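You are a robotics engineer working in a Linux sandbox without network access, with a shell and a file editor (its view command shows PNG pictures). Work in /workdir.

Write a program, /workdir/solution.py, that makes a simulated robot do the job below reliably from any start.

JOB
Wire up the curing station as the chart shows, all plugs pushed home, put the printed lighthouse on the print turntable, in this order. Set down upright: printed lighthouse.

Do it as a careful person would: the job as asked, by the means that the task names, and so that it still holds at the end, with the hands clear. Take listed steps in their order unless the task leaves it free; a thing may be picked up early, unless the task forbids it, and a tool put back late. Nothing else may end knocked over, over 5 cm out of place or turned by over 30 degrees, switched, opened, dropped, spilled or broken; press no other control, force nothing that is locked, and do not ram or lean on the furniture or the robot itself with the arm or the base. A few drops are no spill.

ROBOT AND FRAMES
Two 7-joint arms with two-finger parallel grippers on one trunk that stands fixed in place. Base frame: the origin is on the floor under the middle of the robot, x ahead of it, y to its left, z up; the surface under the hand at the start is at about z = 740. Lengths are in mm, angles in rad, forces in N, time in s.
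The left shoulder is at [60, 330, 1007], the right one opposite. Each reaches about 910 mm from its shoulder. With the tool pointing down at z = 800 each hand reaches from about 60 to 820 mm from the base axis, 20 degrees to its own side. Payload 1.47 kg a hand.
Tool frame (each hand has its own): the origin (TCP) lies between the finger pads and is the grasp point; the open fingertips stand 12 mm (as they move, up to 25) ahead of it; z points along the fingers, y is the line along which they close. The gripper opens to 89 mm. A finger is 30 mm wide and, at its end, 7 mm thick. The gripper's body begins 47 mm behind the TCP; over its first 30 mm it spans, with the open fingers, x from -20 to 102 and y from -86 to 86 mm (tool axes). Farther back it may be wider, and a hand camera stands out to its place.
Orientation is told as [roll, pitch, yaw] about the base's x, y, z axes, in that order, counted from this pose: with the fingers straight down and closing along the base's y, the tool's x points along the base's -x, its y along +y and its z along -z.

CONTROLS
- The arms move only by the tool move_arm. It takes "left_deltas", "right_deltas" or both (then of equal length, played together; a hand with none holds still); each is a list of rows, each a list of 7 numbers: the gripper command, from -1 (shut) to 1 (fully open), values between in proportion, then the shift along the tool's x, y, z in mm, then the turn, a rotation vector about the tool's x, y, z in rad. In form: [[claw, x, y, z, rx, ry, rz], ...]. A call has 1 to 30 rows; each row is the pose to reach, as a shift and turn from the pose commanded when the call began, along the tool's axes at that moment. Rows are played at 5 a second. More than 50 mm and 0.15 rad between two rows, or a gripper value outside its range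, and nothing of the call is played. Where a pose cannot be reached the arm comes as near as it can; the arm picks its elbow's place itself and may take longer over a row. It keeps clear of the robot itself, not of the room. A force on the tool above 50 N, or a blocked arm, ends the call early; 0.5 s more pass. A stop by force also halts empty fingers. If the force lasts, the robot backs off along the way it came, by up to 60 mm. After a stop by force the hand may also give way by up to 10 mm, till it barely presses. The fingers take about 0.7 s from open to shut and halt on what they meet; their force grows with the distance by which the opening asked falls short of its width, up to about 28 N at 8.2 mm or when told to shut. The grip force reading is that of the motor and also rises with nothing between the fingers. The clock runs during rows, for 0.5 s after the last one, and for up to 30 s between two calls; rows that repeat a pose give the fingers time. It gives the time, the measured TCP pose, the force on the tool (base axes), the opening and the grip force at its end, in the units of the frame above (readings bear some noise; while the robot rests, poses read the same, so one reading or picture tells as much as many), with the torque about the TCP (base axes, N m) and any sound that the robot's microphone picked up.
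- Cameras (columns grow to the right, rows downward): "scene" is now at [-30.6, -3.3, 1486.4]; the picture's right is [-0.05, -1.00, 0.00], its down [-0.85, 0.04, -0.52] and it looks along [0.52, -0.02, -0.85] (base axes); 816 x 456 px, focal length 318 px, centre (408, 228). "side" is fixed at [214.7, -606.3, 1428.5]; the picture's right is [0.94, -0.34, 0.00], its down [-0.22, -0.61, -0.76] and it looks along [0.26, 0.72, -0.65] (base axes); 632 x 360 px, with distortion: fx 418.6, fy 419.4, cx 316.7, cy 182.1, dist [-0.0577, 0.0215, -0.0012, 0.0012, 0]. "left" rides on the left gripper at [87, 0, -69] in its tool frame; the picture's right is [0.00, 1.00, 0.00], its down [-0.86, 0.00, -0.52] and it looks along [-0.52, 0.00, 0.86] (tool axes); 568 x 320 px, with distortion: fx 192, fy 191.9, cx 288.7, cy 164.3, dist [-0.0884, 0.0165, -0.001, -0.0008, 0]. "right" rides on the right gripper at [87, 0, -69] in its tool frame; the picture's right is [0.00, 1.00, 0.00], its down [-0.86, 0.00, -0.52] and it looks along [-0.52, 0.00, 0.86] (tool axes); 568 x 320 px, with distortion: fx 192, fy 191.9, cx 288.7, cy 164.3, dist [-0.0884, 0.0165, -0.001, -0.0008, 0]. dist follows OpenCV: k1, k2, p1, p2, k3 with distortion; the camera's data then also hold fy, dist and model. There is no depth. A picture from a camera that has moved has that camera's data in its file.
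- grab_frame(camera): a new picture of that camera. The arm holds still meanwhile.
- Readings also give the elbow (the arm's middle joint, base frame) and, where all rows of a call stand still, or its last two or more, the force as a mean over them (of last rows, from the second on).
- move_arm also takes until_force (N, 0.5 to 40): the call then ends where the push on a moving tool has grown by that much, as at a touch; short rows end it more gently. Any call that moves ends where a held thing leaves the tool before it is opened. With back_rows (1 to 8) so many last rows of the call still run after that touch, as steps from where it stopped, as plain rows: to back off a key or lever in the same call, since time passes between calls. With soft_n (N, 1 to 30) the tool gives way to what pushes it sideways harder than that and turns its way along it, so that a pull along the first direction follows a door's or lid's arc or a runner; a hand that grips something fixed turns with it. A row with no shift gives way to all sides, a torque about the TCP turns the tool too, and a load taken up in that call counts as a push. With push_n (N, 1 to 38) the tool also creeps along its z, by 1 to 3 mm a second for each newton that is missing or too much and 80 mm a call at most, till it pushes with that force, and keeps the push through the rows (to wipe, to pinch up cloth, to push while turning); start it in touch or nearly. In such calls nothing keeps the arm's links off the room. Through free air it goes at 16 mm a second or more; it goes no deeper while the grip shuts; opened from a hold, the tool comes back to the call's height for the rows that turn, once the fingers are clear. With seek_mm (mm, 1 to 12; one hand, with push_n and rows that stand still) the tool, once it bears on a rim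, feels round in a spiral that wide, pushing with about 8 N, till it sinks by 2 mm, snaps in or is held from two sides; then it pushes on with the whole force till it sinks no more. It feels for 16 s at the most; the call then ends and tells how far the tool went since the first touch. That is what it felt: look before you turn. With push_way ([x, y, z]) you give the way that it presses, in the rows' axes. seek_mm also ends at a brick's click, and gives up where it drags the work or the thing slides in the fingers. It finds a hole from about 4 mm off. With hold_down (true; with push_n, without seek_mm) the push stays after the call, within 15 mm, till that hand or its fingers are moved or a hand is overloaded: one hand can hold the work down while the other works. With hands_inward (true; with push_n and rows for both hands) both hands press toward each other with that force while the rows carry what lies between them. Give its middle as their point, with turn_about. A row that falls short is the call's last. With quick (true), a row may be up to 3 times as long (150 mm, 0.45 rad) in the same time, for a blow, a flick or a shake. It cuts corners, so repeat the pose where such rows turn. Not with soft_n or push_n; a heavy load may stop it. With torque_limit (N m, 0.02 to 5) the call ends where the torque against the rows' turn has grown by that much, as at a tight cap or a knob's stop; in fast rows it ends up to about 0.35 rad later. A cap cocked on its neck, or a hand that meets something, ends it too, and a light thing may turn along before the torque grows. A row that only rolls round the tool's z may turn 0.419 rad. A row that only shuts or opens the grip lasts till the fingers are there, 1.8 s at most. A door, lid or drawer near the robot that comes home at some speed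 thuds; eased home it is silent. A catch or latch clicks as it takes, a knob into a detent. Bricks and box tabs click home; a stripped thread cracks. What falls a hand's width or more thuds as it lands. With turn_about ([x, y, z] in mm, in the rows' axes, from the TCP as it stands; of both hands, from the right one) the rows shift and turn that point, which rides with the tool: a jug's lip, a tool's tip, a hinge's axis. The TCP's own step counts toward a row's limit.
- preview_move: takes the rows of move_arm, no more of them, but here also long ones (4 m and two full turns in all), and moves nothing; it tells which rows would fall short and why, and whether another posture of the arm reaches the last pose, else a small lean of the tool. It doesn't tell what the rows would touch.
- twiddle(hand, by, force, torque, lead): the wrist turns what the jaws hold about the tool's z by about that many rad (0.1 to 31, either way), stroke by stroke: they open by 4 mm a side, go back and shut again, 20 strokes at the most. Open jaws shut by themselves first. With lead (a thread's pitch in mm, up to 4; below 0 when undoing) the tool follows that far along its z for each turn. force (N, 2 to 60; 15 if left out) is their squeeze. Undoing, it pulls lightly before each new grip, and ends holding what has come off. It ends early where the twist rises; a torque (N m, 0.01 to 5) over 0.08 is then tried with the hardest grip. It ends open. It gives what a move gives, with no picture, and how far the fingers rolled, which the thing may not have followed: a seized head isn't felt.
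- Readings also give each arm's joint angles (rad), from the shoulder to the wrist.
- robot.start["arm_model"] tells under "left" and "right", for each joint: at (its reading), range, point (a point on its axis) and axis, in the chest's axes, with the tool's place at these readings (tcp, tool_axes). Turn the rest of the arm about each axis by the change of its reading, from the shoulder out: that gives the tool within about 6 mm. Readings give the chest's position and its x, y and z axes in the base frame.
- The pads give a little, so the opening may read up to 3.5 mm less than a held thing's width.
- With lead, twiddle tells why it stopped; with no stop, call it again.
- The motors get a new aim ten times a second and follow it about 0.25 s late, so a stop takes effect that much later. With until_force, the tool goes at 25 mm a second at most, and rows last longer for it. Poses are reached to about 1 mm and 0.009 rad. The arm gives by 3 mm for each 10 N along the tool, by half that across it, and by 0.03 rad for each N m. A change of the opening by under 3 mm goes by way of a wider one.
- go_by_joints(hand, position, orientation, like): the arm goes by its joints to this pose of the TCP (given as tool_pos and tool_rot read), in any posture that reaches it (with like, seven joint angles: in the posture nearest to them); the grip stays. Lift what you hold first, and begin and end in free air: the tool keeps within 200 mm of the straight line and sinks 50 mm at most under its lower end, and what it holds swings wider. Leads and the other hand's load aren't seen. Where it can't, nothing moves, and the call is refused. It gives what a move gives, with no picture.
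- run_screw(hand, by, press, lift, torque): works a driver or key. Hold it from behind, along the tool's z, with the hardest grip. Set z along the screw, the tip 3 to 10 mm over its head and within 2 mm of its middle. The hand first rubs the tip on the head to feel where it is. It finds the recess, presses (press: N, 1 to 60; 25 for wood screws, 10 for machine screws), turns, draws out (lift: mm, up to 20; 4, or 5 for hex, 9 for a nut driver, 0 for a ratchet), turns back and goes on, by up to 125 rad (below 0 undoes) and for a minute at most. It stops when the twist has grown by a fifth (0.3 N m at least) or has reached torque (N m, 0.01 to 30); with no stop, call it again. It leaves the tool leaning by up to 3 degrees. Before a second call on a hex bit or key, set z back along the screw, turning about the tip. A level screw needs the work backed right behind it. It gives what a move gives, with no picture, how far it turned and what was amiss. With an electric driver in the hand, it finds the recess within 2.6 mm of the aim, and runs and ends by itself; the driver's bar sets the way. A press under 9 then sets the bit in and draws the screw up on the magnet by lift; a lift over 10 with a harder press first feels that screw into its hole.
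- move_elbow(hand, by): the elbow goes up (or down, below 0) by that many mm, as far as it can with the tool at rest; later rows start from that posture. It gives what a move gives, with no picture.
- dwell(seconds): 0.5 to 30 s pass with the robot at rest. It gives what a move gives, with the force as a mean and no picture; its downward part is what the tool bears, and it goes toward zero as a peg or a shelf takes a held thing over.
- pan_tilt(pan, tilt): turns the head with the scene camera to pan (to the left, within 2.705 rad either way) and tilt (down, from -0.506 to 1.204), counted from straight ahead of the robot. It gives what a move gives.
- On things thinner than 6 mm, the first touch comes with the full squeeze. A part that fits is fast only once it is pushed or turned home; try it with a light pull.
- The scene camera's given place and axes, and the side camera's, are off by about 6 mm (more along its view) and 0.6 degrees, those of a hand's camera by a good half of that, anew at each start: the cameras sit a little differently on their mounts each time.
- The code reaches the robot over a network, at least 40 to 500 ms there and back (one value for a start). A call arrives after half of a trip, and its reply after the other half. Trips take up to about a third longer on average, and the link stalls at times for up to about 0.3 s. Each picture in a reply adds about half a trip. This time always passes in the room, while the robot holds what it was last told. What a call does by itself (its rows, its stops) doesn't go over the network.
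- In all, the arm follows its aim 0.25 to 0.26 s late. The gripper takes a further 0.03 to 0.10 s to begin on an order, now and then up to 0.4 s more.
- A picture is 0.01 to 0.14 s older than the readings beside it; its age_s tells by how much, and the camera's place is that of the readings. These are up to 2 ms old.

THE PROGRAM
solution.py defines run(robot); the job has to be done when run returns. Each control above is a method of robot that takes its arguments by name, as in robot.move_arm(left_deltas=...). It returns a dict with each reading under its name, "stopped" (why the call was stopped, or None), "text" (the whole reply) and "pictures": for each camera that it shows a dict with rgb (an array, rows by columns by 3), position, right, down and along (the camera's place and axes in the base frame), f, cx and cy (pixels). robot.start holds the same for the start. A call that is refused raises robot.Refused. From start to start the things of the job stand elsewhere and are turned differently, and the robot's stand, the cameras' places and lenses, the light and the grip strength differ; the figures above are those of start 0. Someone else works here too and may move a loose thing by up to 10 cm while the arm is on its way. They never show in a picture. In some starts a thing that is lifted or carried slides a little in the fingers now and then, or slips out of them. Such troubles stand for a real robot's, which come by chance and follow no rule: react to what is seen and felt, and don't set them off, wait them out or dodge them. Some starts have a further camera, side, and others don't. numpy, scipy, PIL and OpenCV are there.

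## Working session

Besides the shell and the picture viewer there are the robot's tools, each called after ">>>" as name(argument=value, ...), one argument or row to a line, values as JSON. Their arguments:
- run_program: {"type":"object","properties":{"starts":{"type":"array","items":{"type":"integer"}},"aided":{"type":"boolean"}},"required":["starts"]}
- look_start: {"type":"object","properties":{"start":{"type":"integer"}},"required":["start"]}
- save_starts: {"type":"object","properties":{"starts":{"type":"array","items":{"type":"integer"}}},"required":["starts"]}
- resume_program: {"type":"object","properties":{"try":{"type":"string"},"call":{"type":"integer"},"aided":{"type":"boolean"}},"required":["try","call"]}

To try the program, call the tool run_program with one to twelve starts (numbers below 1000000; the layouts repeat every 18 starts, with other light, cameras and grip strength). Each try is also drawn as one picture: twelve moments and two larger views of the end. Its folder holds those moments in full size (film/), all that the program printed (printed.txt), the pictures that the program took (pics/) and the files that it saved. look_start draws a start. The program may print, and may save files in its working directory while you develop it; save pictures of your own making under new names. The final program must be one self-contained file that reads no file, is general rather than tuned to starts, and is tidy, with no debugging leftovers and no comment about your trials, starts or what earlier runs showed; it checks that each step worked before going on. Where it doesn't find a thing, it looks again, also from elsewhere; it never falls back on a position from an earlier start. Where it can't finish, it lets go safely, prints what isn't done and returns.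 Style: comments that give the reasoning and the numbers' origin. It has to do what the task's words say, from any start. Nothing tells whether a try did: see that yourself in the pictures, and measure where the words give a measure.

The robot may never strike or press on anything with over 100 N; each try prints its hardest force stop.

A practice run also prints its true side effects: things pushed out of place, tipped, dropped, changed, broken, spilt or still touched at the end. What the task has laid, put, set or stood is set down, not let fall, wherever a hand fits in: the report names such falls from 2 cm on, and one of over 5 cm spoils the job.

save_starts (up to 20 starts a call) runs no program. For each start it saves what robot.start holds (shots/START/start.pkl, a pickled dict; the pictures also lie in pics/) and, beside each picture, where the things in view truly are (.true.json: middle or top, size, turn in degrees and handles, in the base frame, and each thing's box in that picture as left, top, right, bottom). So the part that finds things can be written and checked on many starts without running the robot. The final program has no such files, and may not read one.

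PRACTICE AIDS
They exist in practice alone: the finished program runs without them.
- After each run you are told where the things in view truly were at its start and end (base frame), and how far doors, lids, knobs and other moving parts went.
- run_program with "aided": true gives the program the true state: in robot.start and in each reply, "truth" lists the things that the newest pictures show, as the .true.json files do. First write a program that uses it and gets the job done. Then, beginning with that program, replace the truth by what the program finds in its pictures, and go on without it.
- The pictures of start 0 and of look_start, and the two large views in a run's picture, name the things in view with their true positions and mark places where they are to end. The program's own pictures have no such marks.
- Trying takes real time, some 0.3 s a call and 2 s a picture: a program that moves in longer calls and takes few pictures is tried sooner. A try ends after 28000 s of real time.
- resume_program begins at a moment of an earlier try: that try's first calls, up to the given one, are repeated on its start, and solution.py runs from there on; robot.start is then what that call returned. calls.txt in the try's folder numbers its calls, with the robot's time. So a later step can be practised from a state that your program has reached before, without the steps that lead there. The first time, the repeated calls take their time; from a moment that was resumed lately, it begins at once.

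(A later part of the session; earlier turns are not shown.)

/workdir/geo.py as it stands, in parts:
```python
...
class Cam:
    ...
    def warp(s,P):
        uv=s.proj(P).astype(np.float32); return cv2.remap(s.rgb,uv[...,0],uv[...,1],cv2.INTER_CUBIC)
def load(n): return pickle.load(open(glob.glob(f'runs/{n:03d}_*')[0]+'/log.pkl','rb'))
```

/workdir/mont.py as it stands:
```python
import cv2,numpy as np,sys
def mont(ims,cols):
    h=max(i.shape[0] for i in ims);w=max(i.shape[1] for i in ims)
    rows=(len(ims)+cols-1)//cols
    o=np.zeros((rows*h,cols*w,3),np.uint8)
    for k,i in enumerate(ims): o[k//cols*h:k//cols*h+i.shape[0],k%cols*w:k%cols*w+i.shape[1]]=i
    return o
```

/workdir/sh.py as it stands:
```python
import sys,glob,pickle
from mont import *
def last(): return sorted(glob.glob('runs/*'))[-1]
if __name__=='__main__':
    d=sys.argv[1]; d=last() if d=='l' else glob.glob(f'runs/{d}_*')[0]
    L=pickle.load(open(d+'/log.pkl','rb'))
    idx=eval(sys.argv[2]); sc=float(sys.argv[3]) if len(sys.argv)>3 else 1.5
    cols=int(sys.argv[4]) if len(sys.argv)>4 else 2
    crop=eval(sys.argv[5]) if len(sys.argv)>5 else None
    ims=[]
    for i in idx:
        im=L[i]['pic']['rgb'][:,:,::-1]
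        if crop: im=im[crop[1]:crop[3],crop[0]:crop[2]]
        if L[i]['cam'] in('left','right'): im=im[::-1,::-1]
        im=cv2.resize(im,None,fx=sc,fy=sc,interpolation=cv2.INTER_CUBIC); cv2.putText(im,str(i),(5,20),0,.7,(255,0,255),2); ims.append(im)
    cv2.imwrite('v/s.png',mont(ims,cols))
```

```bash
cd /workdir; d=$(ls -d runs/* | tail -1); cat $d/printed.txt | grep -v '^left_\|^chest'; python3 sh.py l "range(12)" 1.2 3 "(100,0,568,360)"
```

```text
left to [ 330  380 1050] -> [331.3, 379.5, 1048.3] [0.0, -0.002, 0.002] F [-0.5, -0.2, 0.1] [-0.68, 0.21, -0.14] T [0.0, 0.01, -0.02] gap 88.6 0.1 stop None clk 1.9 {}
right to [522.  -29.2 807.3] -> [523.8, -29.9, 809.1] [-0.003, -0.078, 0.016] F [-0.4, 0.6, -0.4] [0.56, 0.07, -0.63] T [-0.02, -0.02, 0.03] gap 30.8 0.1 stop None clk 4.2 {}
right to None -> [523.9, -29.9, 809.2] [-0.003, -0.08, 0.016] F [-0.8, 0.5, 0.1] [-0.1, -0.09, -0.07] T [-0.01, -0.04, 0.02] gap 30.8 0.1 stop None clk 5.9 {}
right to None -> [523.9, -29.9, 809.3] [-0.003, -0.08, 0.016] F [0.2, 0.5, -0.3] [-0.03, -0.14, 0.16] T [-0.02, 0.02, 0.01] gap 30.8 0.0 stop None clk 7.7 {}
right to None -> [523.9, -29.9, 809.3] [-0.003, -0.08, 0.016] F [-0.1, -0.4, 0.3] [0.21, 0.04, 0.01] T [0.03, 0.01, 0.0] gap 30.8 0.0 stop None clk 9.4 {}
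right to [522.  -29.2 772.3] -> [521.7, -29.1, 773.5] [-0.003, -0.08, 0.016] F [0.1, -1.2, -0.2] [-0.36, 0.35, -0.09] T [-0.01, 0.0, -0.02] gap 30.8 0.1 stop None clk 11.1 {}
right to [522.3 -29.3 771.1] -> [522.1, -29.6, 772.4] [0.005, -0.081, 0.016] F [-0.5, 0.7, 0.0] [-0.06, 0.07, -0.22] T [-0.03, 0.03, -0.02] gap 30.8 0.1 stop None clk 12.4 {}
right to [522.2 -28.9 771. ] -> [522.2, -28.4, 772.3] [-0.003, -0.08, 0.015] F [0.1, 0.6, -0.2] [0.14, 0.57, 0.14] T [0.03, 0.01, 0.01] gap 30.8 0.1 stop None clk 13.8 {}
right to [522.  -29.7 771. ] -> [521.8, -29.6, 772.4] [-0.003, -0.08, 0.015] F [0.4, -0.1, 0.3] [-0.17, -0.06, 0.31] T [-0.04, 0.04, 0.01] gap 30.8 0.1 stop None clk 15.1 {}
right to [522.2 -29.3 765.9] -> [522.3, -30.1, 766.7] [0.005, -0.081, 0.024] F [0.1, 0.1, -0.1] [0.07, 0.0, -0.13] T [0.01, 0.02, 0.04] gap 30.8 0.0 stop None clk 16.4 {}
right to [521.9 -28.4 766.5] -> [521.4, -28.8, 766.9] [0.005, -0.081, 0.024] F [-0.4, 0.5, -0.1] [-0.21, 0.1, -0.22] T [0.01, 0.03, -0.03] gap 30.8 0.0 stop None clk 17.7 {}
right to [522.5 -28.8 766.9] -> [522.5, -28.9, 767.7] [-0.002, -0.072, 0.024] F [0.4, 0.7, 0.9] [-0.28, 0.09, -0.28] T [0.02, -0.01, 0.03] gap 30.8 0.1 stop None clk 19.1 {}
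pic 0 right
right to [522.5 -28.8 766.9] -> [522.4, -28.9, 767.6] [-0.002, -0.072, 0.024] F [0.7, 0.7, 0.0] [-0.2, -0.07, -0.34] T [0.01, -0.01, -0.01] gap 14.1 28.0 stop None clk 21.5 {}
pic 1 right
right to [522.  -29.2 795.3] -> [522.0, -30.3, 796.8] [-0.002, -0.072, 0.024] F [-0.8, 0.0, 0.4] [-0.14, -0.29, -0.12] T [0.01, 0.03, -0.01] gap 14.1 27.6 stop None clk 23.6 {}
pic 2 right
right to [547.  -54.  795.3] -> [546.9, -55.0, 795.3] [0.002, -0.08, 0.0] F [-0.8, 0.5, 0.4] [-0.34, 0.17, -0.1] T [-0.02, 0.01, 0.01] gap 14.1 27.9 stop None clk 25.8 {}
right to [547.1 -53.  795.3] -> [547.2, -53.8, 795.4] [0.002, -0.08, 0.0] F [0.6, 0.5, -0.3] [0.15, 0.02, -0.38] T [0.02, 0.0, 0.01] gap 14.1 28.0 stop None clk 27.2 {}
pic 3 right
pic 4 side
right to [549.1 -53.  795.3] -> [549.2, -52.9, 794.5] [0.002, -0.08, 0.0] F [0.4, -0.1, -1.2] [0.2, 0.32, -0.24] T [0.0, -0.01, -0.03] gap 14.1 27.7 stop None clk 29.2 {}
right to [551.1 -53.  795.3] -> [550.9, -52.8, 794.4] [0.002, -0.08, 0.0] F [0.1, 0.4, 0.4] [0.05, -0.31, 0.31] T [-0.03, 0.02, 0.0] gap 14.1 27.5 stop None clk 30.5 {}
right to [553.1 -53.  795.3] -> [552.7, -52.8, 794.2] [0.002, -0.08, 0.0] F [1.3, -1.0, 0.5] [0.11, 0.06, -0.3] T [0.0, -0.02, 0.02] gap 14.1 28.3 stop None clk 31.8 {}
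pic 5 right
right to [555.1 -53.  795.3] -> [553.6, -53.0, 794.4] [0.002, -0.078, 0.0] F [-2.4, -0.6, -0.4] [-2.22, -0.5, 0.46] T [0.01, 0.03, 0.01] gap 14.1 27.9 stop None clk 33.5 {}
right to [557.1 -53.  795.3] -> [554.0, -53.0, 794.6] [0.0, -0.075, 0.0] F [-6.5, -1.1, 2.5] [-6.64, -1.68, 2.53] T [-0.07, 0.06, -0.02] gap 14.1 28.3 stop None clk 34.8 {}
right to [559.1 -53.  795.3] -> [554.3, -52.9, 794.7] [0.0, -0.073, 0.0] F [-10.0, -2.5, 3.3] [-8.88, -1.96, 3.23] T [-0.02, 0.08, -0.05] gap 14.1 28.0 stop None clk 36.1 {}
pic 6 right
right to [561.1 -53.  795.3] -> [554.6, -52.8, 794.9] [-0.004, -0.068, 0.0] F [-15.2, -5.3, 7.0] [-16.09, -4.88, 6.35] T [-0.13, 0.16, -0.11] gap 14.1 27.8 stop None clk 37.8 {}
right to [563.1 -53.  795.3] -> [558.4, -53.8, 795.6] [-0.004, -0.072, -0.004] F [-13.5, -4.3, 7.2] [-19.28, -5.46, 8.24] T [-0.08, 0.2, -0.1] gap 14.1 27.6 stop None clk 39.1 {}
right to [565.1 -53.  795.3] -> [562.2, -53.5, 795.7] [-0.004, -0.073, -0.004] F [-11.1, -4.1, 6.0] [-10.85, -4.78, 5.6] T [-0.08, 0.06, -0.11] gap 14.1 27.5 stop None clk 40.4 {'heard': 'snap'}
pic 7 right
right to [567.1 -53.  795.3] -> [562.2, -53.5, 795.8] [-0.003, -0.07, -0.003] F [-13.5, -5.3, 6.4] [-13.75, -5.67, 6.94] T [-0.12, 0.13, -0.12] gap 14.1 28.2 stop None clk 42.1 {}
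right to [569.1 -53.  795.3] -> [562.4, -53.5, 795.9] [-0.005, -0.067, -0.002] F [-18.0, -5.6, 7.9] [-17.79, -6.47, 8.83] T [-0.11, 0.21, -0.11] gap 14.1 27.7 stop None clk 43.5 {}
pic 8 right
clock: 43.5
right_tool_pos: [562.4, -53.5, 795.9]
right_tool_rot: [-0.005, -0.067, -0.002]
right_wrist_force: [-18.0, -5.6, 7.9]
right_mean force: [-17.79, -6.47, 8.83]
right_wrist_torque: [-0.11, 0.21, -0.11]
right_finger_gap: 14.1
right_grip_force: 27.7
right_joint angles: [0.585, 0.529, -0.079, 1.857, 0.003, 0.703, -2.623]
right_elbow: [223.8, -231.5, 1234.7]
right joints allow a turn about the tool's z of: [6.283, -1.047]
head pan, tilt: [-0.045, 1.019]
right to [567.1 -53.  795.3] -> [562.3, -53.5, 795.8] [-0.005, -0.068, -0.002] F [-13.9, -6.1, 6.9] [-13.4, -5.74, 6.55] T [-0.11, 0.22, -0.12] gap 14.1 27.6 stop None clk 45.1 {}
right to [565.1 -53.  795.3] -> [562.3, -53.6, 795.8] [-0.002, -0.071, -0.002] F [-11.0, -4.0, 5.8] [-11.01, -3.98, 5.77] T [-0.11, 0.18, -0.08] gap 14.1 28.1 stop None clk 46.5 {}
right to [563.1 -53.  795.3] -> [562.1, -53.7, 795.6] [0.0, -0.077, -0.002] F [-4.5, -2.8, 3.1] [-4.8, -2.28, 2.63] T [-0.1, 0.09, -0.06] gap 14.1 28.0 stop None clk 47.8 {}
right to [563.1 -53.  795.3] -> [562.1, -53.7, 795.7] [0.0, -0.075, -0.002] F [0.1, 0.2, 0.0] [-0.27, 0.03, 0.12] T [0.0, -0.03, 0.0] gap 26.7 0.0 stop None clk 49.9 {}
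pic 9 right
right to [553.1 -53.  845.3] -> [551.1, -52.8, 844.7] [-0.002, -0.082, -0.002] F [-0.2, 0.5, 0.4] [0.08, -0.2, 0.32] T [0.02, -0.01, -0.02] gap 26.7 0.1 stop None clk 51.8 {}
pic 10 right
pic 11 side
right to [ 380 -380 1050] -> [381.2, -382.1, 1050.2] [-0.002, -0.002, 0.0] F [0.1, 0.2, -0.4] [-0.84, -0.47, 0.14] T [0.0, 0.02, 0.01] gap 26.7 0.1 stop None clk 55.6 {}
pic 12 scene
```

View /workdir/v/s.png

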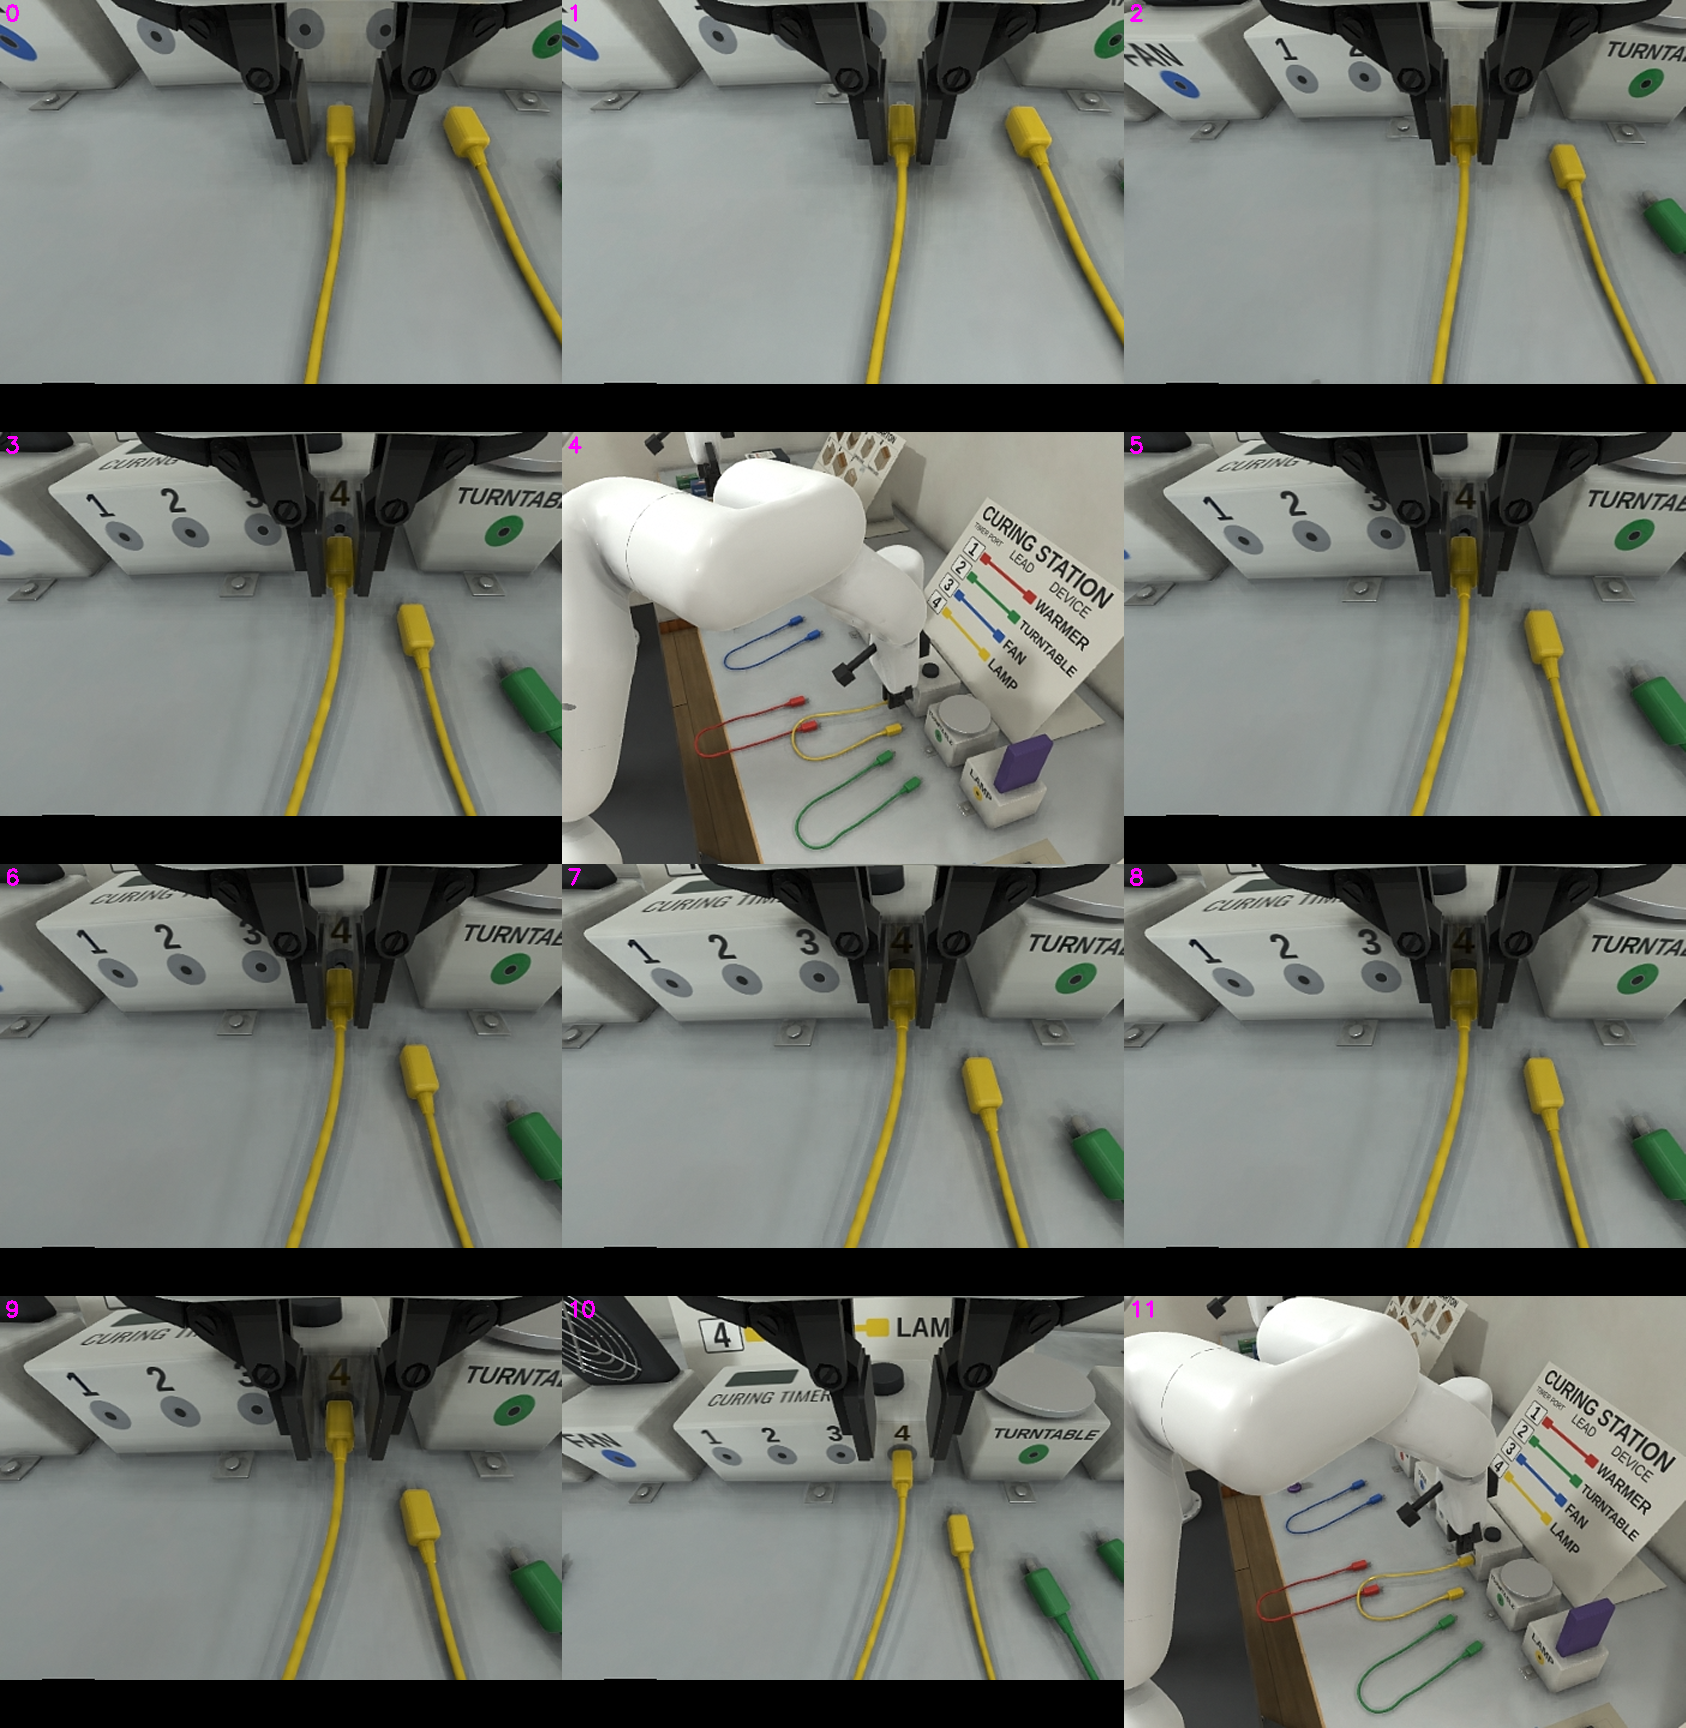

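```bash
cd /workdir; cat > lib1.py <<'E'
import numpy as np, time, pickle
from scipy.spatial.transform import Rotation as Rot
R0=np.diag([-1.,1.,-1.])
def rpy(r): return Rot.from_euler('xyz',r).as_matrix()@R0
def ori(yaw,tilt): return rpy([0,-tilt,yaw])
class B:
    def __init__(s,robot):
        s.r=robot; s.last=robot.start; s.claw={'left':1.,'right':1.}; s.log=[]; s.truth=robot.start.get('truth')
    def pose(s,h): return np.array(s.last[h+'_tool_pos']),rpy(s.last[h+'_tool_rot'])
    def rows(s,h,way,step=45,rstep=.14):
        p0,Ra=s.pose(h); rows=[]; pa,Rb=p0,Ra
        for p,R in way:
            p=np.array(p,float); w=Rot.from_matrix(Rb.T@R).as_rotvec()
            n=int(max(1,np.ceil(np.linalg.norm(p-pa)/step),np.ceil(np.linalg.norm(w)/rstep)))
            for k in range(1,n+1):
                rows.append([s.claw[h],*map(float,Ra.T@(pa+(p-pa)*k/n-p0)),*map(float,Rot.from_matrix(Ra.T@Rb@Rot.from_rotvec(w*k/n).as_matrix()).as_rotvec())])
            pa,Rb=p,R
        return rows
    def go(s,h,p=None,R=None,claw=None,step=45,hold=0,via=(),**kw):
        if R is None: R=s.pose(h)[1]
        if p is None: p=s.pose(h)[0]
        if claw is not None: s.claw[h]=claw
        rows=s.rows(h,list(via)+[(p,R)],step); rows+= [rows[-1]]*hold
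        s.last=s.r.move_arm(**{h+'_deltas':rows},**kw)
        s.show(h,p)
        return s.last
    def show(s,h,p=None,t=0):
        L=s.last
        print(h[0],'to',None if p is None else np.round(p,1),'->',L[h+'_tool_pos'],L[h+'_tool_rot'],'F',L.get(h+'_mean force',L[h+'_wrist_force']),'gap',L[h+'_finger_gap'],L['stopped'] or '','t',L['clock'],
          {k:v for k,v in L.items() if not k.startswith(('left_','right_','chest','head','text','truth','pictures','clock','stopped','left joints','right joints'))} or '')
    def pic(s,c,tag=''):
        r=s.r.grab_frame(camera=c); p=r['pictures'][c]; s.truth=r.get('truth')
        s.log.append(dict(cam=c,pic=p,read={k:v for k,v in s.last.items() if k not in('pictures','truth')},truth=r.get('truth'),tag=tag))
        pickle.dump(s.log,open('log.pkl','wb')); print('pic',len(s.log)-1,c,tag)
        return p
    def things(s,name):
        t=s.truth
        if isinstance(t,dict): t=t.get('things',t)
        return [x for x in t if x['name']==name]
E
cat lib1.py > solution.py; cat >> solution.py <<'E'
PARK={'left':[330,400,1050],'right':[330,-400,1050]}
def run(robot):
    b=B(robot); T=.08
    for h in PARK: b.go(h,PARK[h])
    b.pic('scene')
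    tt=np.array(b.things('print turntable')[0]['top']); xs=tt[0]-42.5; yc=tt[1]+170
    for h,sg in(('left',1),('right',-1)):
        for dx,dy,z,yaw,tl in[(-150,150,880,-.4,.5),(-70,120,830,.35,.1),(-110,-20,900,-.2,0),(-90,60,830,0,.35)]:
            b.go(h,[xs+dx,yc+sg*dy,z],ori(sg*yaw,tl),claw=-1,hold=1); b.pic(h,'cal')
        b.go(h,PARK[h],ori(0,0),via=[([xs-150,yc+sg*60,950],ori(0,0))],claw=1)
    jobs=[('blue',170,'left',1),('blue',-23,'left',0),('green',-170,'right',-1),('green',23,'right',0),('red',290,'left',1),('red',69,'left',0),('yellow',-290,'right',-1),('yellow',-69,'right',0)]
    for col,dy,h,side in jobs:
        b.pic('scene','find')
        P=[t for t in b.things(col+' plug') if t['centre'][2]<770]
        print(col,[(t['centre'],t['yaw'],t['tilt']) for t in b.things(col+' plug')])
        if not P: continue
        t=max(P,key=lambda t:side*t['centre'][1])
        c=np.array(t['centre']); yaw=np.radians(t['yaw']+90); a=np.array([np.cos(yaw),np.sin(yaw),0])
        g=c-7*a+[0,0,20.3]
        b.go(h,g+[0,0,60]-20*a,ori(yaw,T),claw=-.3,via=[([g[0]-40,g[1],930],ori(yaw,T))]); b.pic(h,'hover')
        b.go(h,g+[0,0,22],ori(yaw,T),step=20); b.pic(h,'near')
        b.go(h,g,ori(yaw,T),step=8,until_force=6); b.pic(h,'down')
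        b.go(h,claw=-1); b.pic(h,'shut')
        q,Q=b.pose(h); off=Q.T@(c-q); off[1]=0
        R=ori(0,T); s=np.array([xs-24-6,yc+dy,775.7])-R@off
        b.go(h,s,R,step=20,via=[(q+[0,0,50],Q),([s[0]-30,s[1],q[2]+50],R),(s-[20,0,0],R)])
        b.go(h,s,R); b.pic(h,'before')
        for k in range(2):
            r=b.go(h,b.pose(h)[0]+[24,0,0],R,step=2,until_force=25)
            if r.get('heard') or r['stopped']: break
        b.pic(h,'in')
        b.go(h,b.pose(h)[0]+[-3,0,0],claw=-.45,hold=2)
        q,Q=b.pose(h)
        b.go(h,PARK[h],ori(0,0),via=[(q+[-10,0,40],Q),(q+[-60,0,140],Q)])
    b.pic('scene','end'); b.pic('side','end')
E
```

```text
(no output)
```

>>> run_program(
  starts=[0,7],
  aided=true,
)

```text
start 0: the program ran to its end; ended at 215 s after 153 calls; force stops 0; side effects: none; picture: runs/005_start0/film.png
truly, at the start (base frame, mm): red lead middle [275.0, -8.0, 742.0]; red plug middle [391.0, 28.0, 747.0], turned -89.0 degrees; red plug middle [392.0, -38.0, 747.0], turned -89.0 degrees; green lead middle [388.0, -211.0, 743.0]; green plug middle [490.0, -147.0, 747.0], turned -74.0 degrees; green plug middle [509.0, -210.0, 747.0], turned -74.0 degrees; blue lead middle [364.0, 202.0, 743.0]; blue plug middle [465.0, 269.0, 747.0], turned -72.0 degrees; blue plug middle [485.0, 206.0, 747.0], turned -72.0 degrees; yellow lead middle [415.0, -64.0, 745.0]; yellow plug middle [529.0, -29.0, 747.0], turned -89.0 degrees; yellow plug middle [531.0, -95.0, 747.0], turned -89.0 degrees; printed lighthouse middle [326.0, 312.0, 770.0], turned -150.0 degrees; print turntable top [625.0, -155.0, 816.0], turned -90.0 degrees; enamel pot middle [328.0, 480.0, 761.0], turned -90.0 degrees; long mould wall middle [461.0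, -445.0, 773.0], turned -90.0 degrees
truly, at the end (base frame, mm): red lead middle [457.0, 172.0, 753.0]; red plug middle [569.0, 305.0, 776.0], turned -90.0 degrees; red plug middle [476.0, -23.0, 747.0], turned -162.0 degrees; green lead middle [462.0, -60.0, 757.0]; green plug middle [569.0, 37.0, 776.0], turned -88.0 degrees; green plug middle [569.0, -155.0, 776.0], turned -90.0 degrees; blue lead middle [444.0, 178.0, 749.0]; blue plug middle [566.0, 185.0, 775.0], turned -91.0 degrees; blue plug middle [530.0, 213.0, 747.0], turned -45.0 degrees; yellow lead middle [460.0, -147.0, 751.0]; yellow plug middle [569.0, -54.0, 776.0], turned -90.0 degrees; yellow plug middle [557.0, -277.0, 750.0], turned -119.0 degrees; printed lighthouse middle [326.0, 312.0, 770.0], turned -150.0 degrees; print turntable top [625.0, -155.0, 816.0], turned -90.0 degrees; short mould wall middle [369.0, -445.0, 773.0], turned -90.0 degrees; short mould wall middle [415.0, -445.0, 773.0], turned -90.0 degrees
 0.2] gap 31.0  t 175.1 
pic 53 right near
r to [528.2 -88.1 767.3] -> [527.1, -87.4, 768.1] [0.0, -0.08, -0.995] F [0.1, 0.2, 0.4] gap 31.0  t 177.1 
pic 54 right down
r to [527.1 -87.4 768.1] -> [527.2, -87.6, 768.4] [-0.004, -0.079, -0.993] F [-0.2, 0.19, -0.02] gap 14.3  t 178.8 
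pic 55 right shut
r to [ 544.5 -275.   797.1] -> [546.0, -275.2, 795.1] [0.0, -0.091, -0.009] F [-5.0, -1.5, 0.6] gap 14.3  t 183.3 
r to [ 544.5 -275.   797.1] -> [544.7, -274.5, 796.9] [0.004, -0.073, 0.004] F [-3.4, -2.0, -1.4] gap 14.3  t 184.2 
pic 56 right before
r to [ 568.7 -274.5  796.9] -> [549.5, -274.0, 794.6] [0.009, -0.127, -0.003] F [-6.2, -1.3, 3.6] gap 14.3 stopped in row 10 (right hand): the force on the tool changed by as much as was asked; the commanded pose now lies on the row's line, as far along as the tool got t 187.3 
pic 57 right in
r to [ 546.5 -274.   794.6] -> [546.5, -274.5, 794.5] [0.01, -0.127, -0.005] F [-0.24, -0.07, 0.02] gap 23.8  t 189.0 
r to [ 330 -400 1050] -> [330.5, -398.6, 1046.8] [0.0, -0.005, 0.0] F [-0.6, -0.4, -0.2] gap 23.8  t 191.8 
pic 58 scene find
yellow [([558.0, -34.0, 747.0], -54.0, 90), ([558.0, -278.0, 750.0], -113.0, 95)]
r to [536.2 -49.9 827.3] -> [531.5, -49.5, 826.0] [0.003, -0.073, 0.632] F [0.0, 0.4, 0.0] gap 30.9  t 195.7 
pic 59 right hover
r to [552.3 -38.1 789.3] -> [555.8, -38.2, 790.5] [0.0, -0.079, 0.623] F [-0.6, -0.2, 0.5] gap 30.9  t 197.4 
pic 60 right near
r to [552.3 -38.1 767.3] -> [551.4, -39.4, 773.7] [-0.004, -0.08, 0.628] F [-1.7, -0.2, -0.2] gap 30.9 stopped in row 3 (right hand): the force on the tool changed by as much as was asked; the commanded pose now lies on the row's line, as far along as the tool got t 199.7 
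pic 61 right down
r to [551.4 -39.4 773.7] -> [552.9, -39.5, 774.5] [-0.003, -0.084, 0.626] F [0.07, -0.22, 1.22] gap 13.9  t 201.2 
pic 62 right shut
r to [545.3 -54.  803.2] -> [544.1, -52.9, 802.0] [0.001, -0.073, 0.01] F [1.3, 0.6, -0.2] gap 13.9  t 204.6 
r to [545.3 -54.  803.2] -> [546.0, -54.6, 804.4] [0.002, -0.082, -0.009] F [-0.7, 0.1, 0.6] gap 13.9  t 205.5 
pic 63 right before
r to [570.  -54.6 804.4] -> [561.9, -54.0, 803.9] [-0.009, -0.07, 0.004] F [-17.5, -6.1, 7.9] gap 13.9  t 209.1 {'heard': 'snap'}
pic 64 right in
r to [558.9 -54.  803.9] -> [566.2, -52.7, 804.0] [0.0, -0.077, 0.005] F [-4.47, 1.25, 1.73] gap 24.0  t 210.9 
r to [ 330 -400 1050] -> [327.5, -402.0, 1048.5] [-0.002, -0.005, 0.0] F [0.2, 0.5, 1.3] gap 24.0  t 214.2 
pic 65 scene end
pic 66 side end

start 7: the program ran to its end; ended at 226 s after 153 calls; force stops 1, the hardest at 50 N; side effects: none; picture: runs/005_start7/film.png
truly, at the start (base frame, mm): red lead middle [362.0, 139.0, 744.0]; red plug middle [473.0, 92.0, 747.0], turned -129.0 degrees; red plug middle [431.0, 40.0, 747.0], turned -129.0 degrees; green lead middle [286.0, -257.0, 743.0]; green plug middle [391.0, -198.0, 747.0], turned -76.0 degrees; green plug middle [407.0, -262.0, 747.0], turned -76.0 degrees; blue lead middle [353.0, 124.0, 745.0]; blue plug middle [434.0, 211.0, 747.0], turned -59.0 degrees; blue plug middle [470.0, 158.0, 748.0], turned -58.0 degrees; yellow lead middle [346.0, -32.0, 743.0]; yellow plug middle [460.0, -72.0, 747.0], turned -126.0 degrees; yellow plug middle [421.0, -126.0, 747.0], turned -126.0 degrees; printed lighthouse middle [415.0, 328.0, 770.0], turned 93.0 degrees; print turntable top [576.0, -205.0, 816.0], turned -90.0 degrees; red tape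 gun middle [462.0, 449.0, 769.0], turned 10.0 degrees; enamel pot middle [278.0, 430.0, 761.0], turned -90.0 degrees
truly, at the end (base frame, mm): red lead middle [422.0, 144.0, 761.0]; red plug middle [519.0, 255.0, 776.0], turned -90.0 degrees; red plug middle [519.0, 34.0, 776.0], turned -90.0 degrees; green lead middle [381.0, -236.0, 751.0]; green plug middle [424.0, -151.0, 747.0], turned -65.0 degrees; green plug middle [519.0, -205.0, 776.0], turned -90.0 degrees; blue lead middle [418.0, 159.0, 756.0]; blue plug middle [516.0, 136.0, 776.0], turned -93.0 degrees; blue plug middle [451.0, 133.0, 751.0], turned -172.0 degrees; yellow lead middle [378.0, -70.0, 751.0]; yellow plug middle [519.0, -104.0, 776.0], turned -90.0 degrees; yellow plug middle [425.0, -130.0, 747.0], turned -98.0 degrees; printed lighthouse middle [415.0, 328.0, 770.0], turned 93.0 degrees; print turntable top [576.0, -205.0, 816.0], turned -90.0 degrees; short mould wall middle [319.0, -495.0, 773.0], turned -90.0 degrees; short mould wall middle [365.0, -495.0, 773.0], turned -90.0 degrees
t at 50 N'}
r to [ 495.7 -325.   807.7] -> [494.3, -324.7, 807.7] [0.002, -0.086, 0.005] F [-0.2, 0.3, -0.2] gap 0.0  t 192.4 {'stops so far': '1, the hardest at 50 N'}
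pic 56 right before
r to [ 518.3 -324.7  807.7] -> [500.4, -324.5, 805.6] [0.0, -0.14, -0.007] F [-0.7, -0.3, -0.2] gap 0.0 stopped in row 9 (right hand): the force on the tool changed by as much as was asked; the commanded pose now lies on the row's line, as far along as the tool got t 195.6 {'stops so far': '1, the hardest at 50 N'}
pic 57 right in
r to [ 497.4 -324.5  805.6] -> [497.0, -324.5, 805.3] [0.0, -0.131, -0.005] F [0.0, -0.14, 0.06] gap 23.7  t 197.5 {'stops so far': '1, the hardest at 50 N'}
r to [ 330 -400 1050] -> [332.3, -400.4, 1050.9] [0.002, -0.005, -0.005] F [0.1, -0.2, 0.6] gap 23.7  t 200.6 {'stops so far': '1, the hardest at 50 N'}
pic 58 scene find
yellow [([460.0, -72.0, 747.0], -126.0, 90), ([421.0, -126.0, 747.0], -124.0, 90)]
r to [438.2 -56.1 827.3] -> [433.9, -55.2, 826.5] [-0.009, -0.075, -0.625] F [0.5, -0.9, 0.3] gap 31.1  t 204.4 {'stops so far': '1, the hardest at 50 N'}
pic 59 right hover
r to [454.3 -67.9 789.3] -> [454.2, -67.8, 789.6] [-0.001, -0.08, -0.627] F [-0.1, 0.2, -0.3] gap 31.1  t 206.3 {'stops so far': '1, the hardest at 50 N'}
pic 60 right near
r to [454.3 -67.9 767.3] -> [454.5, -67.8, 766.3] [-0.001, -0.08, -0.627] F [0.1, -0.1, -0.6] gap 31.1  t 208.5 {'stops so far': '1, the hardest at 50 N'}
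pic 61 right down
r to [454.5 -67.8 766.3] -> [454.6, -67.9, 766.5] [0.005, -0.075, -0.627] F [0.05, 0.0, 0.06] gap 13.9  t 210.4 {'stops so far': '1, the hardest at 50 N'}
pic 62 right shut
r to [ 496.6 -104.   795.2] -> [495.6, -103.4, 794.0] [-0.004, -0.085, -0.002] F [0.7, 1.0, -0.6] gap 13.9  t 214.0 {'stops so far': '1, the hardest at 50 N'}
r to [ 496.6 -104.   795.2] -> [497.0, -104.5, 795.5] [-0.004, -0.077, -0.002] F [-0.5, 0.4, -0.9] gap 13.9  t 215.0 {'stops so far': '1, the hardest at 50 N'}
pic 63 right before
r to [ 521.  -104.5  795.5] -> [512.2, -103.8, 795.6] [0.0, -0.065, 0.003] F [-18.0, -2.2, 7.8] gap 13.9  t 218.7 {'heard': 'snap', 'stops so far': '1, the hardest at 50 N'}
pic 64 right in
r to [ 509.2 -103.8  795.6] -> [516.0, -103.2, 795.4] [0.002, -0.079, 0.005] F [-3.85, 1.76, 1.06] gap 23.8  t 220.6 {'stops so far': '1, the hardest at 50 N'}
r to [ 330 -400 1050] -> [331.5, -404.3, 1050.3] [0.005, -0.002, 0.0] F [0.5, -0.2, -0.7] gap 23.8  t 224.6 {'stops so far': '1, the hardest at 50 N'}
pic 65 scene end
pic 66 side end
```

```bash
cd /workdir; ls runs
```

```text
002_start0
003_start0
004_start0
005_start0
005_start7
```

```bash
cd /workdir; cat > top.py <<'E'
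import sys
from geo import *
from mont import mont
def ld(n): return pickle.load(open(glob.glob(f'runs/{n}')[0]+'/log.pkl','rb'))
if __name__=='__main__':
    L=ld(sys.argv[1]); ims=[]
    x0=float(sys.argv[2]); y0=float(sys.argv[3])
    Y,X=np.meshgrid(np.arange(y0+400,y0-400,-1.25),np.arange(x0+90,x0-420,-1.25))
    for i,e in enumerate(L):
        if e['cam']=='scene':
            im=Cam(e['pic']).warp(np.stack([X,Y,X*0+747],-1))[:,:,::-1].copy(); cv2.putText(im,str(i),(5,20),0,.7,(255,0,255),2); ims.append(im)
    cv2.imwrite('v/s.png',mont(ims[1:],3))
E
python3 top.py 005_start0 583 15; cp v/s.png v/a.png; python3 top.py 005_start7 533 -35; grep -h "^red\|^blue\|^green\|^yellow\|snap" runs/005_start*/printed.txt | cut -c1-200
```

```text
blue [([465.0, 269.0, 747.0], -72.0, 90), ([485.0, 206.0, 747.0], -72.0, 90)]
l to [568.3 185.8 797.2] -> [560.6, 184.9, 796.8] [0.0, -0.068, 0.0] F [-14.4, 3.2, 4.0] gap 14.3  t 46.2 {'heard': 'snap'}
blue [([569.0, 185.0, 776.0], -90.0, 89), ([524.0, 205.0, 747.0], -45.0, 90)]
green [([490.0, -147.0, 747.0], -74.0, 90), ([509.0, -210.0, 747.0], -74.0, 90)]
r to [ 569.6 -155.1  796.6] -> [562.2, -154.8, 796.6] [-0.004, -0.068, 0.0] F [-14.3, -1.9, 6.5] gap 14.1  t 91.7 {'heard': 'snap'}
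green [([513.0, -129.0, 747.0], -94.0, 90), ([569.0, -155.0, 776.0], -90.0, 90)]
r to [570.2  37.  797.3] -> [557.6, 37.9, 797.3] [-0.004, -0.072, 0.003] F [-0.1, -0.4, -1.3] gap 13.7 stopped in row 12 (right hand): the force on the tool changed by as much as was asked; the comman
red [([391.0, 28.0, 747.0], -89.0, 90), ([392.0, -38.0, 747.0], -89.0, 90)]
l to [568.  304.2 796.6] -> [560.9, 304.9, 795.5] [0.0, -0.066, 0.005] F [-19.8, 5.0, 5.3] gap 14.3  t 138.9 {'heard': 'snap'}
red [([569.0, 305.0, 776.0], -90.0, 90), ([394.0, -34.0, 747.0], -171.0, 90)]
yellow [([569.0, -36.0, 747.0], -158.0, 90), ([532.0, -94.0, 747.0], -147.0, 90)]
yellow [([558.0, -34.0, 747.0], -54.0, 90), ([558.0, -278.0, 750.0], -113.0, 95)]
r to [570.  -54.6 804.4] -> [561.9, -54.0, 803.9] [-0.009, -0.07, 0.004] F [-17.5, -6.1, 7.9] gap 13.9  t 209.1 {'heard': 'snap'}
blue [([434.0, 211.0, 747.0], -59.0, 90), ([470.0, 158.0, 748.0], -58.0, 88)]
l to [520.9 135.3 796.2] -> [512.0, 135.1, 796.4] [0.007, -0.073, -0.004] F [-18.9, 4.8, 9.3] gap 13.9  t 49.5 {'heard': 'snap'}
blue [([519.0, 135.0, 776.0], -90.0, 90), ([471.0, 158.0, 748.0], -56.0, 88)]
green [([391.0, -198.0, 747.0], -76.0, 90), ([407.0, -262.0, 747.0], -76.0, 90)]
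r to [ 521.8 -204.8  796.3] -> [513.1, -204.7, 796.1] [-0.007, -0.068, 0.004] F [-17.1, -2.5, 5.9] gap 14.0  t 99.8 {'heard': 'snap', 'stops so far': '1, the hardest at 50 N'}
green [([423.0, -152.0, 747.0], -64.0, 90), ([519.0, -205.0, 776.0], -90.0, 90)]
red [([473.0, 91.0, 747.0], -129.0, 90), ([431.0, 40.0, 747.0], -130.0, 89)]
l to [519.3 254.6 797. ] -> [511.1, 254.9, 797.2] [0.011, -0.063, 0.0] F [-19.2, 5.3, 8.4] gap 13.7  t 147.5 {'heard': 'snap', 'stops so far': '1, the hardest at 50 N'}
red [([519.0, 255.0, 776.0], -90.0, 90), ([428.0, 89.0, 747.0], -165.0, 89)]
l to [521.4  33.7 795.7] -> [513.1, 34.2, 796.0] [0.003, -0.073, -0.003] F [-16.3, 7.7, 6.5] gap 14.2  t 173.5 {'heard': 'snap', 'stops so far': '1, the hardest at 50 N'}
yellow [([460.0, -72.0, 747.0], -126.0, 90), ([421.0, -126.0, 747.0], -125.0, 90)]
yellow [([460.0, -72.0, 747.0], -126.0, 90), ([421.0, -126.0, 747.0], -124.0, 90)]
r to [ 521.  -104.5  795.5] -> [512.2, -103.8, 795.6] [0.0, -0.065, 0.003] F [-18.0, -2.2, 7.8] gap 13.9  t 218.7 {'heard': 'snap', 'stops so far': '1, the hardest at 50 N'}
```

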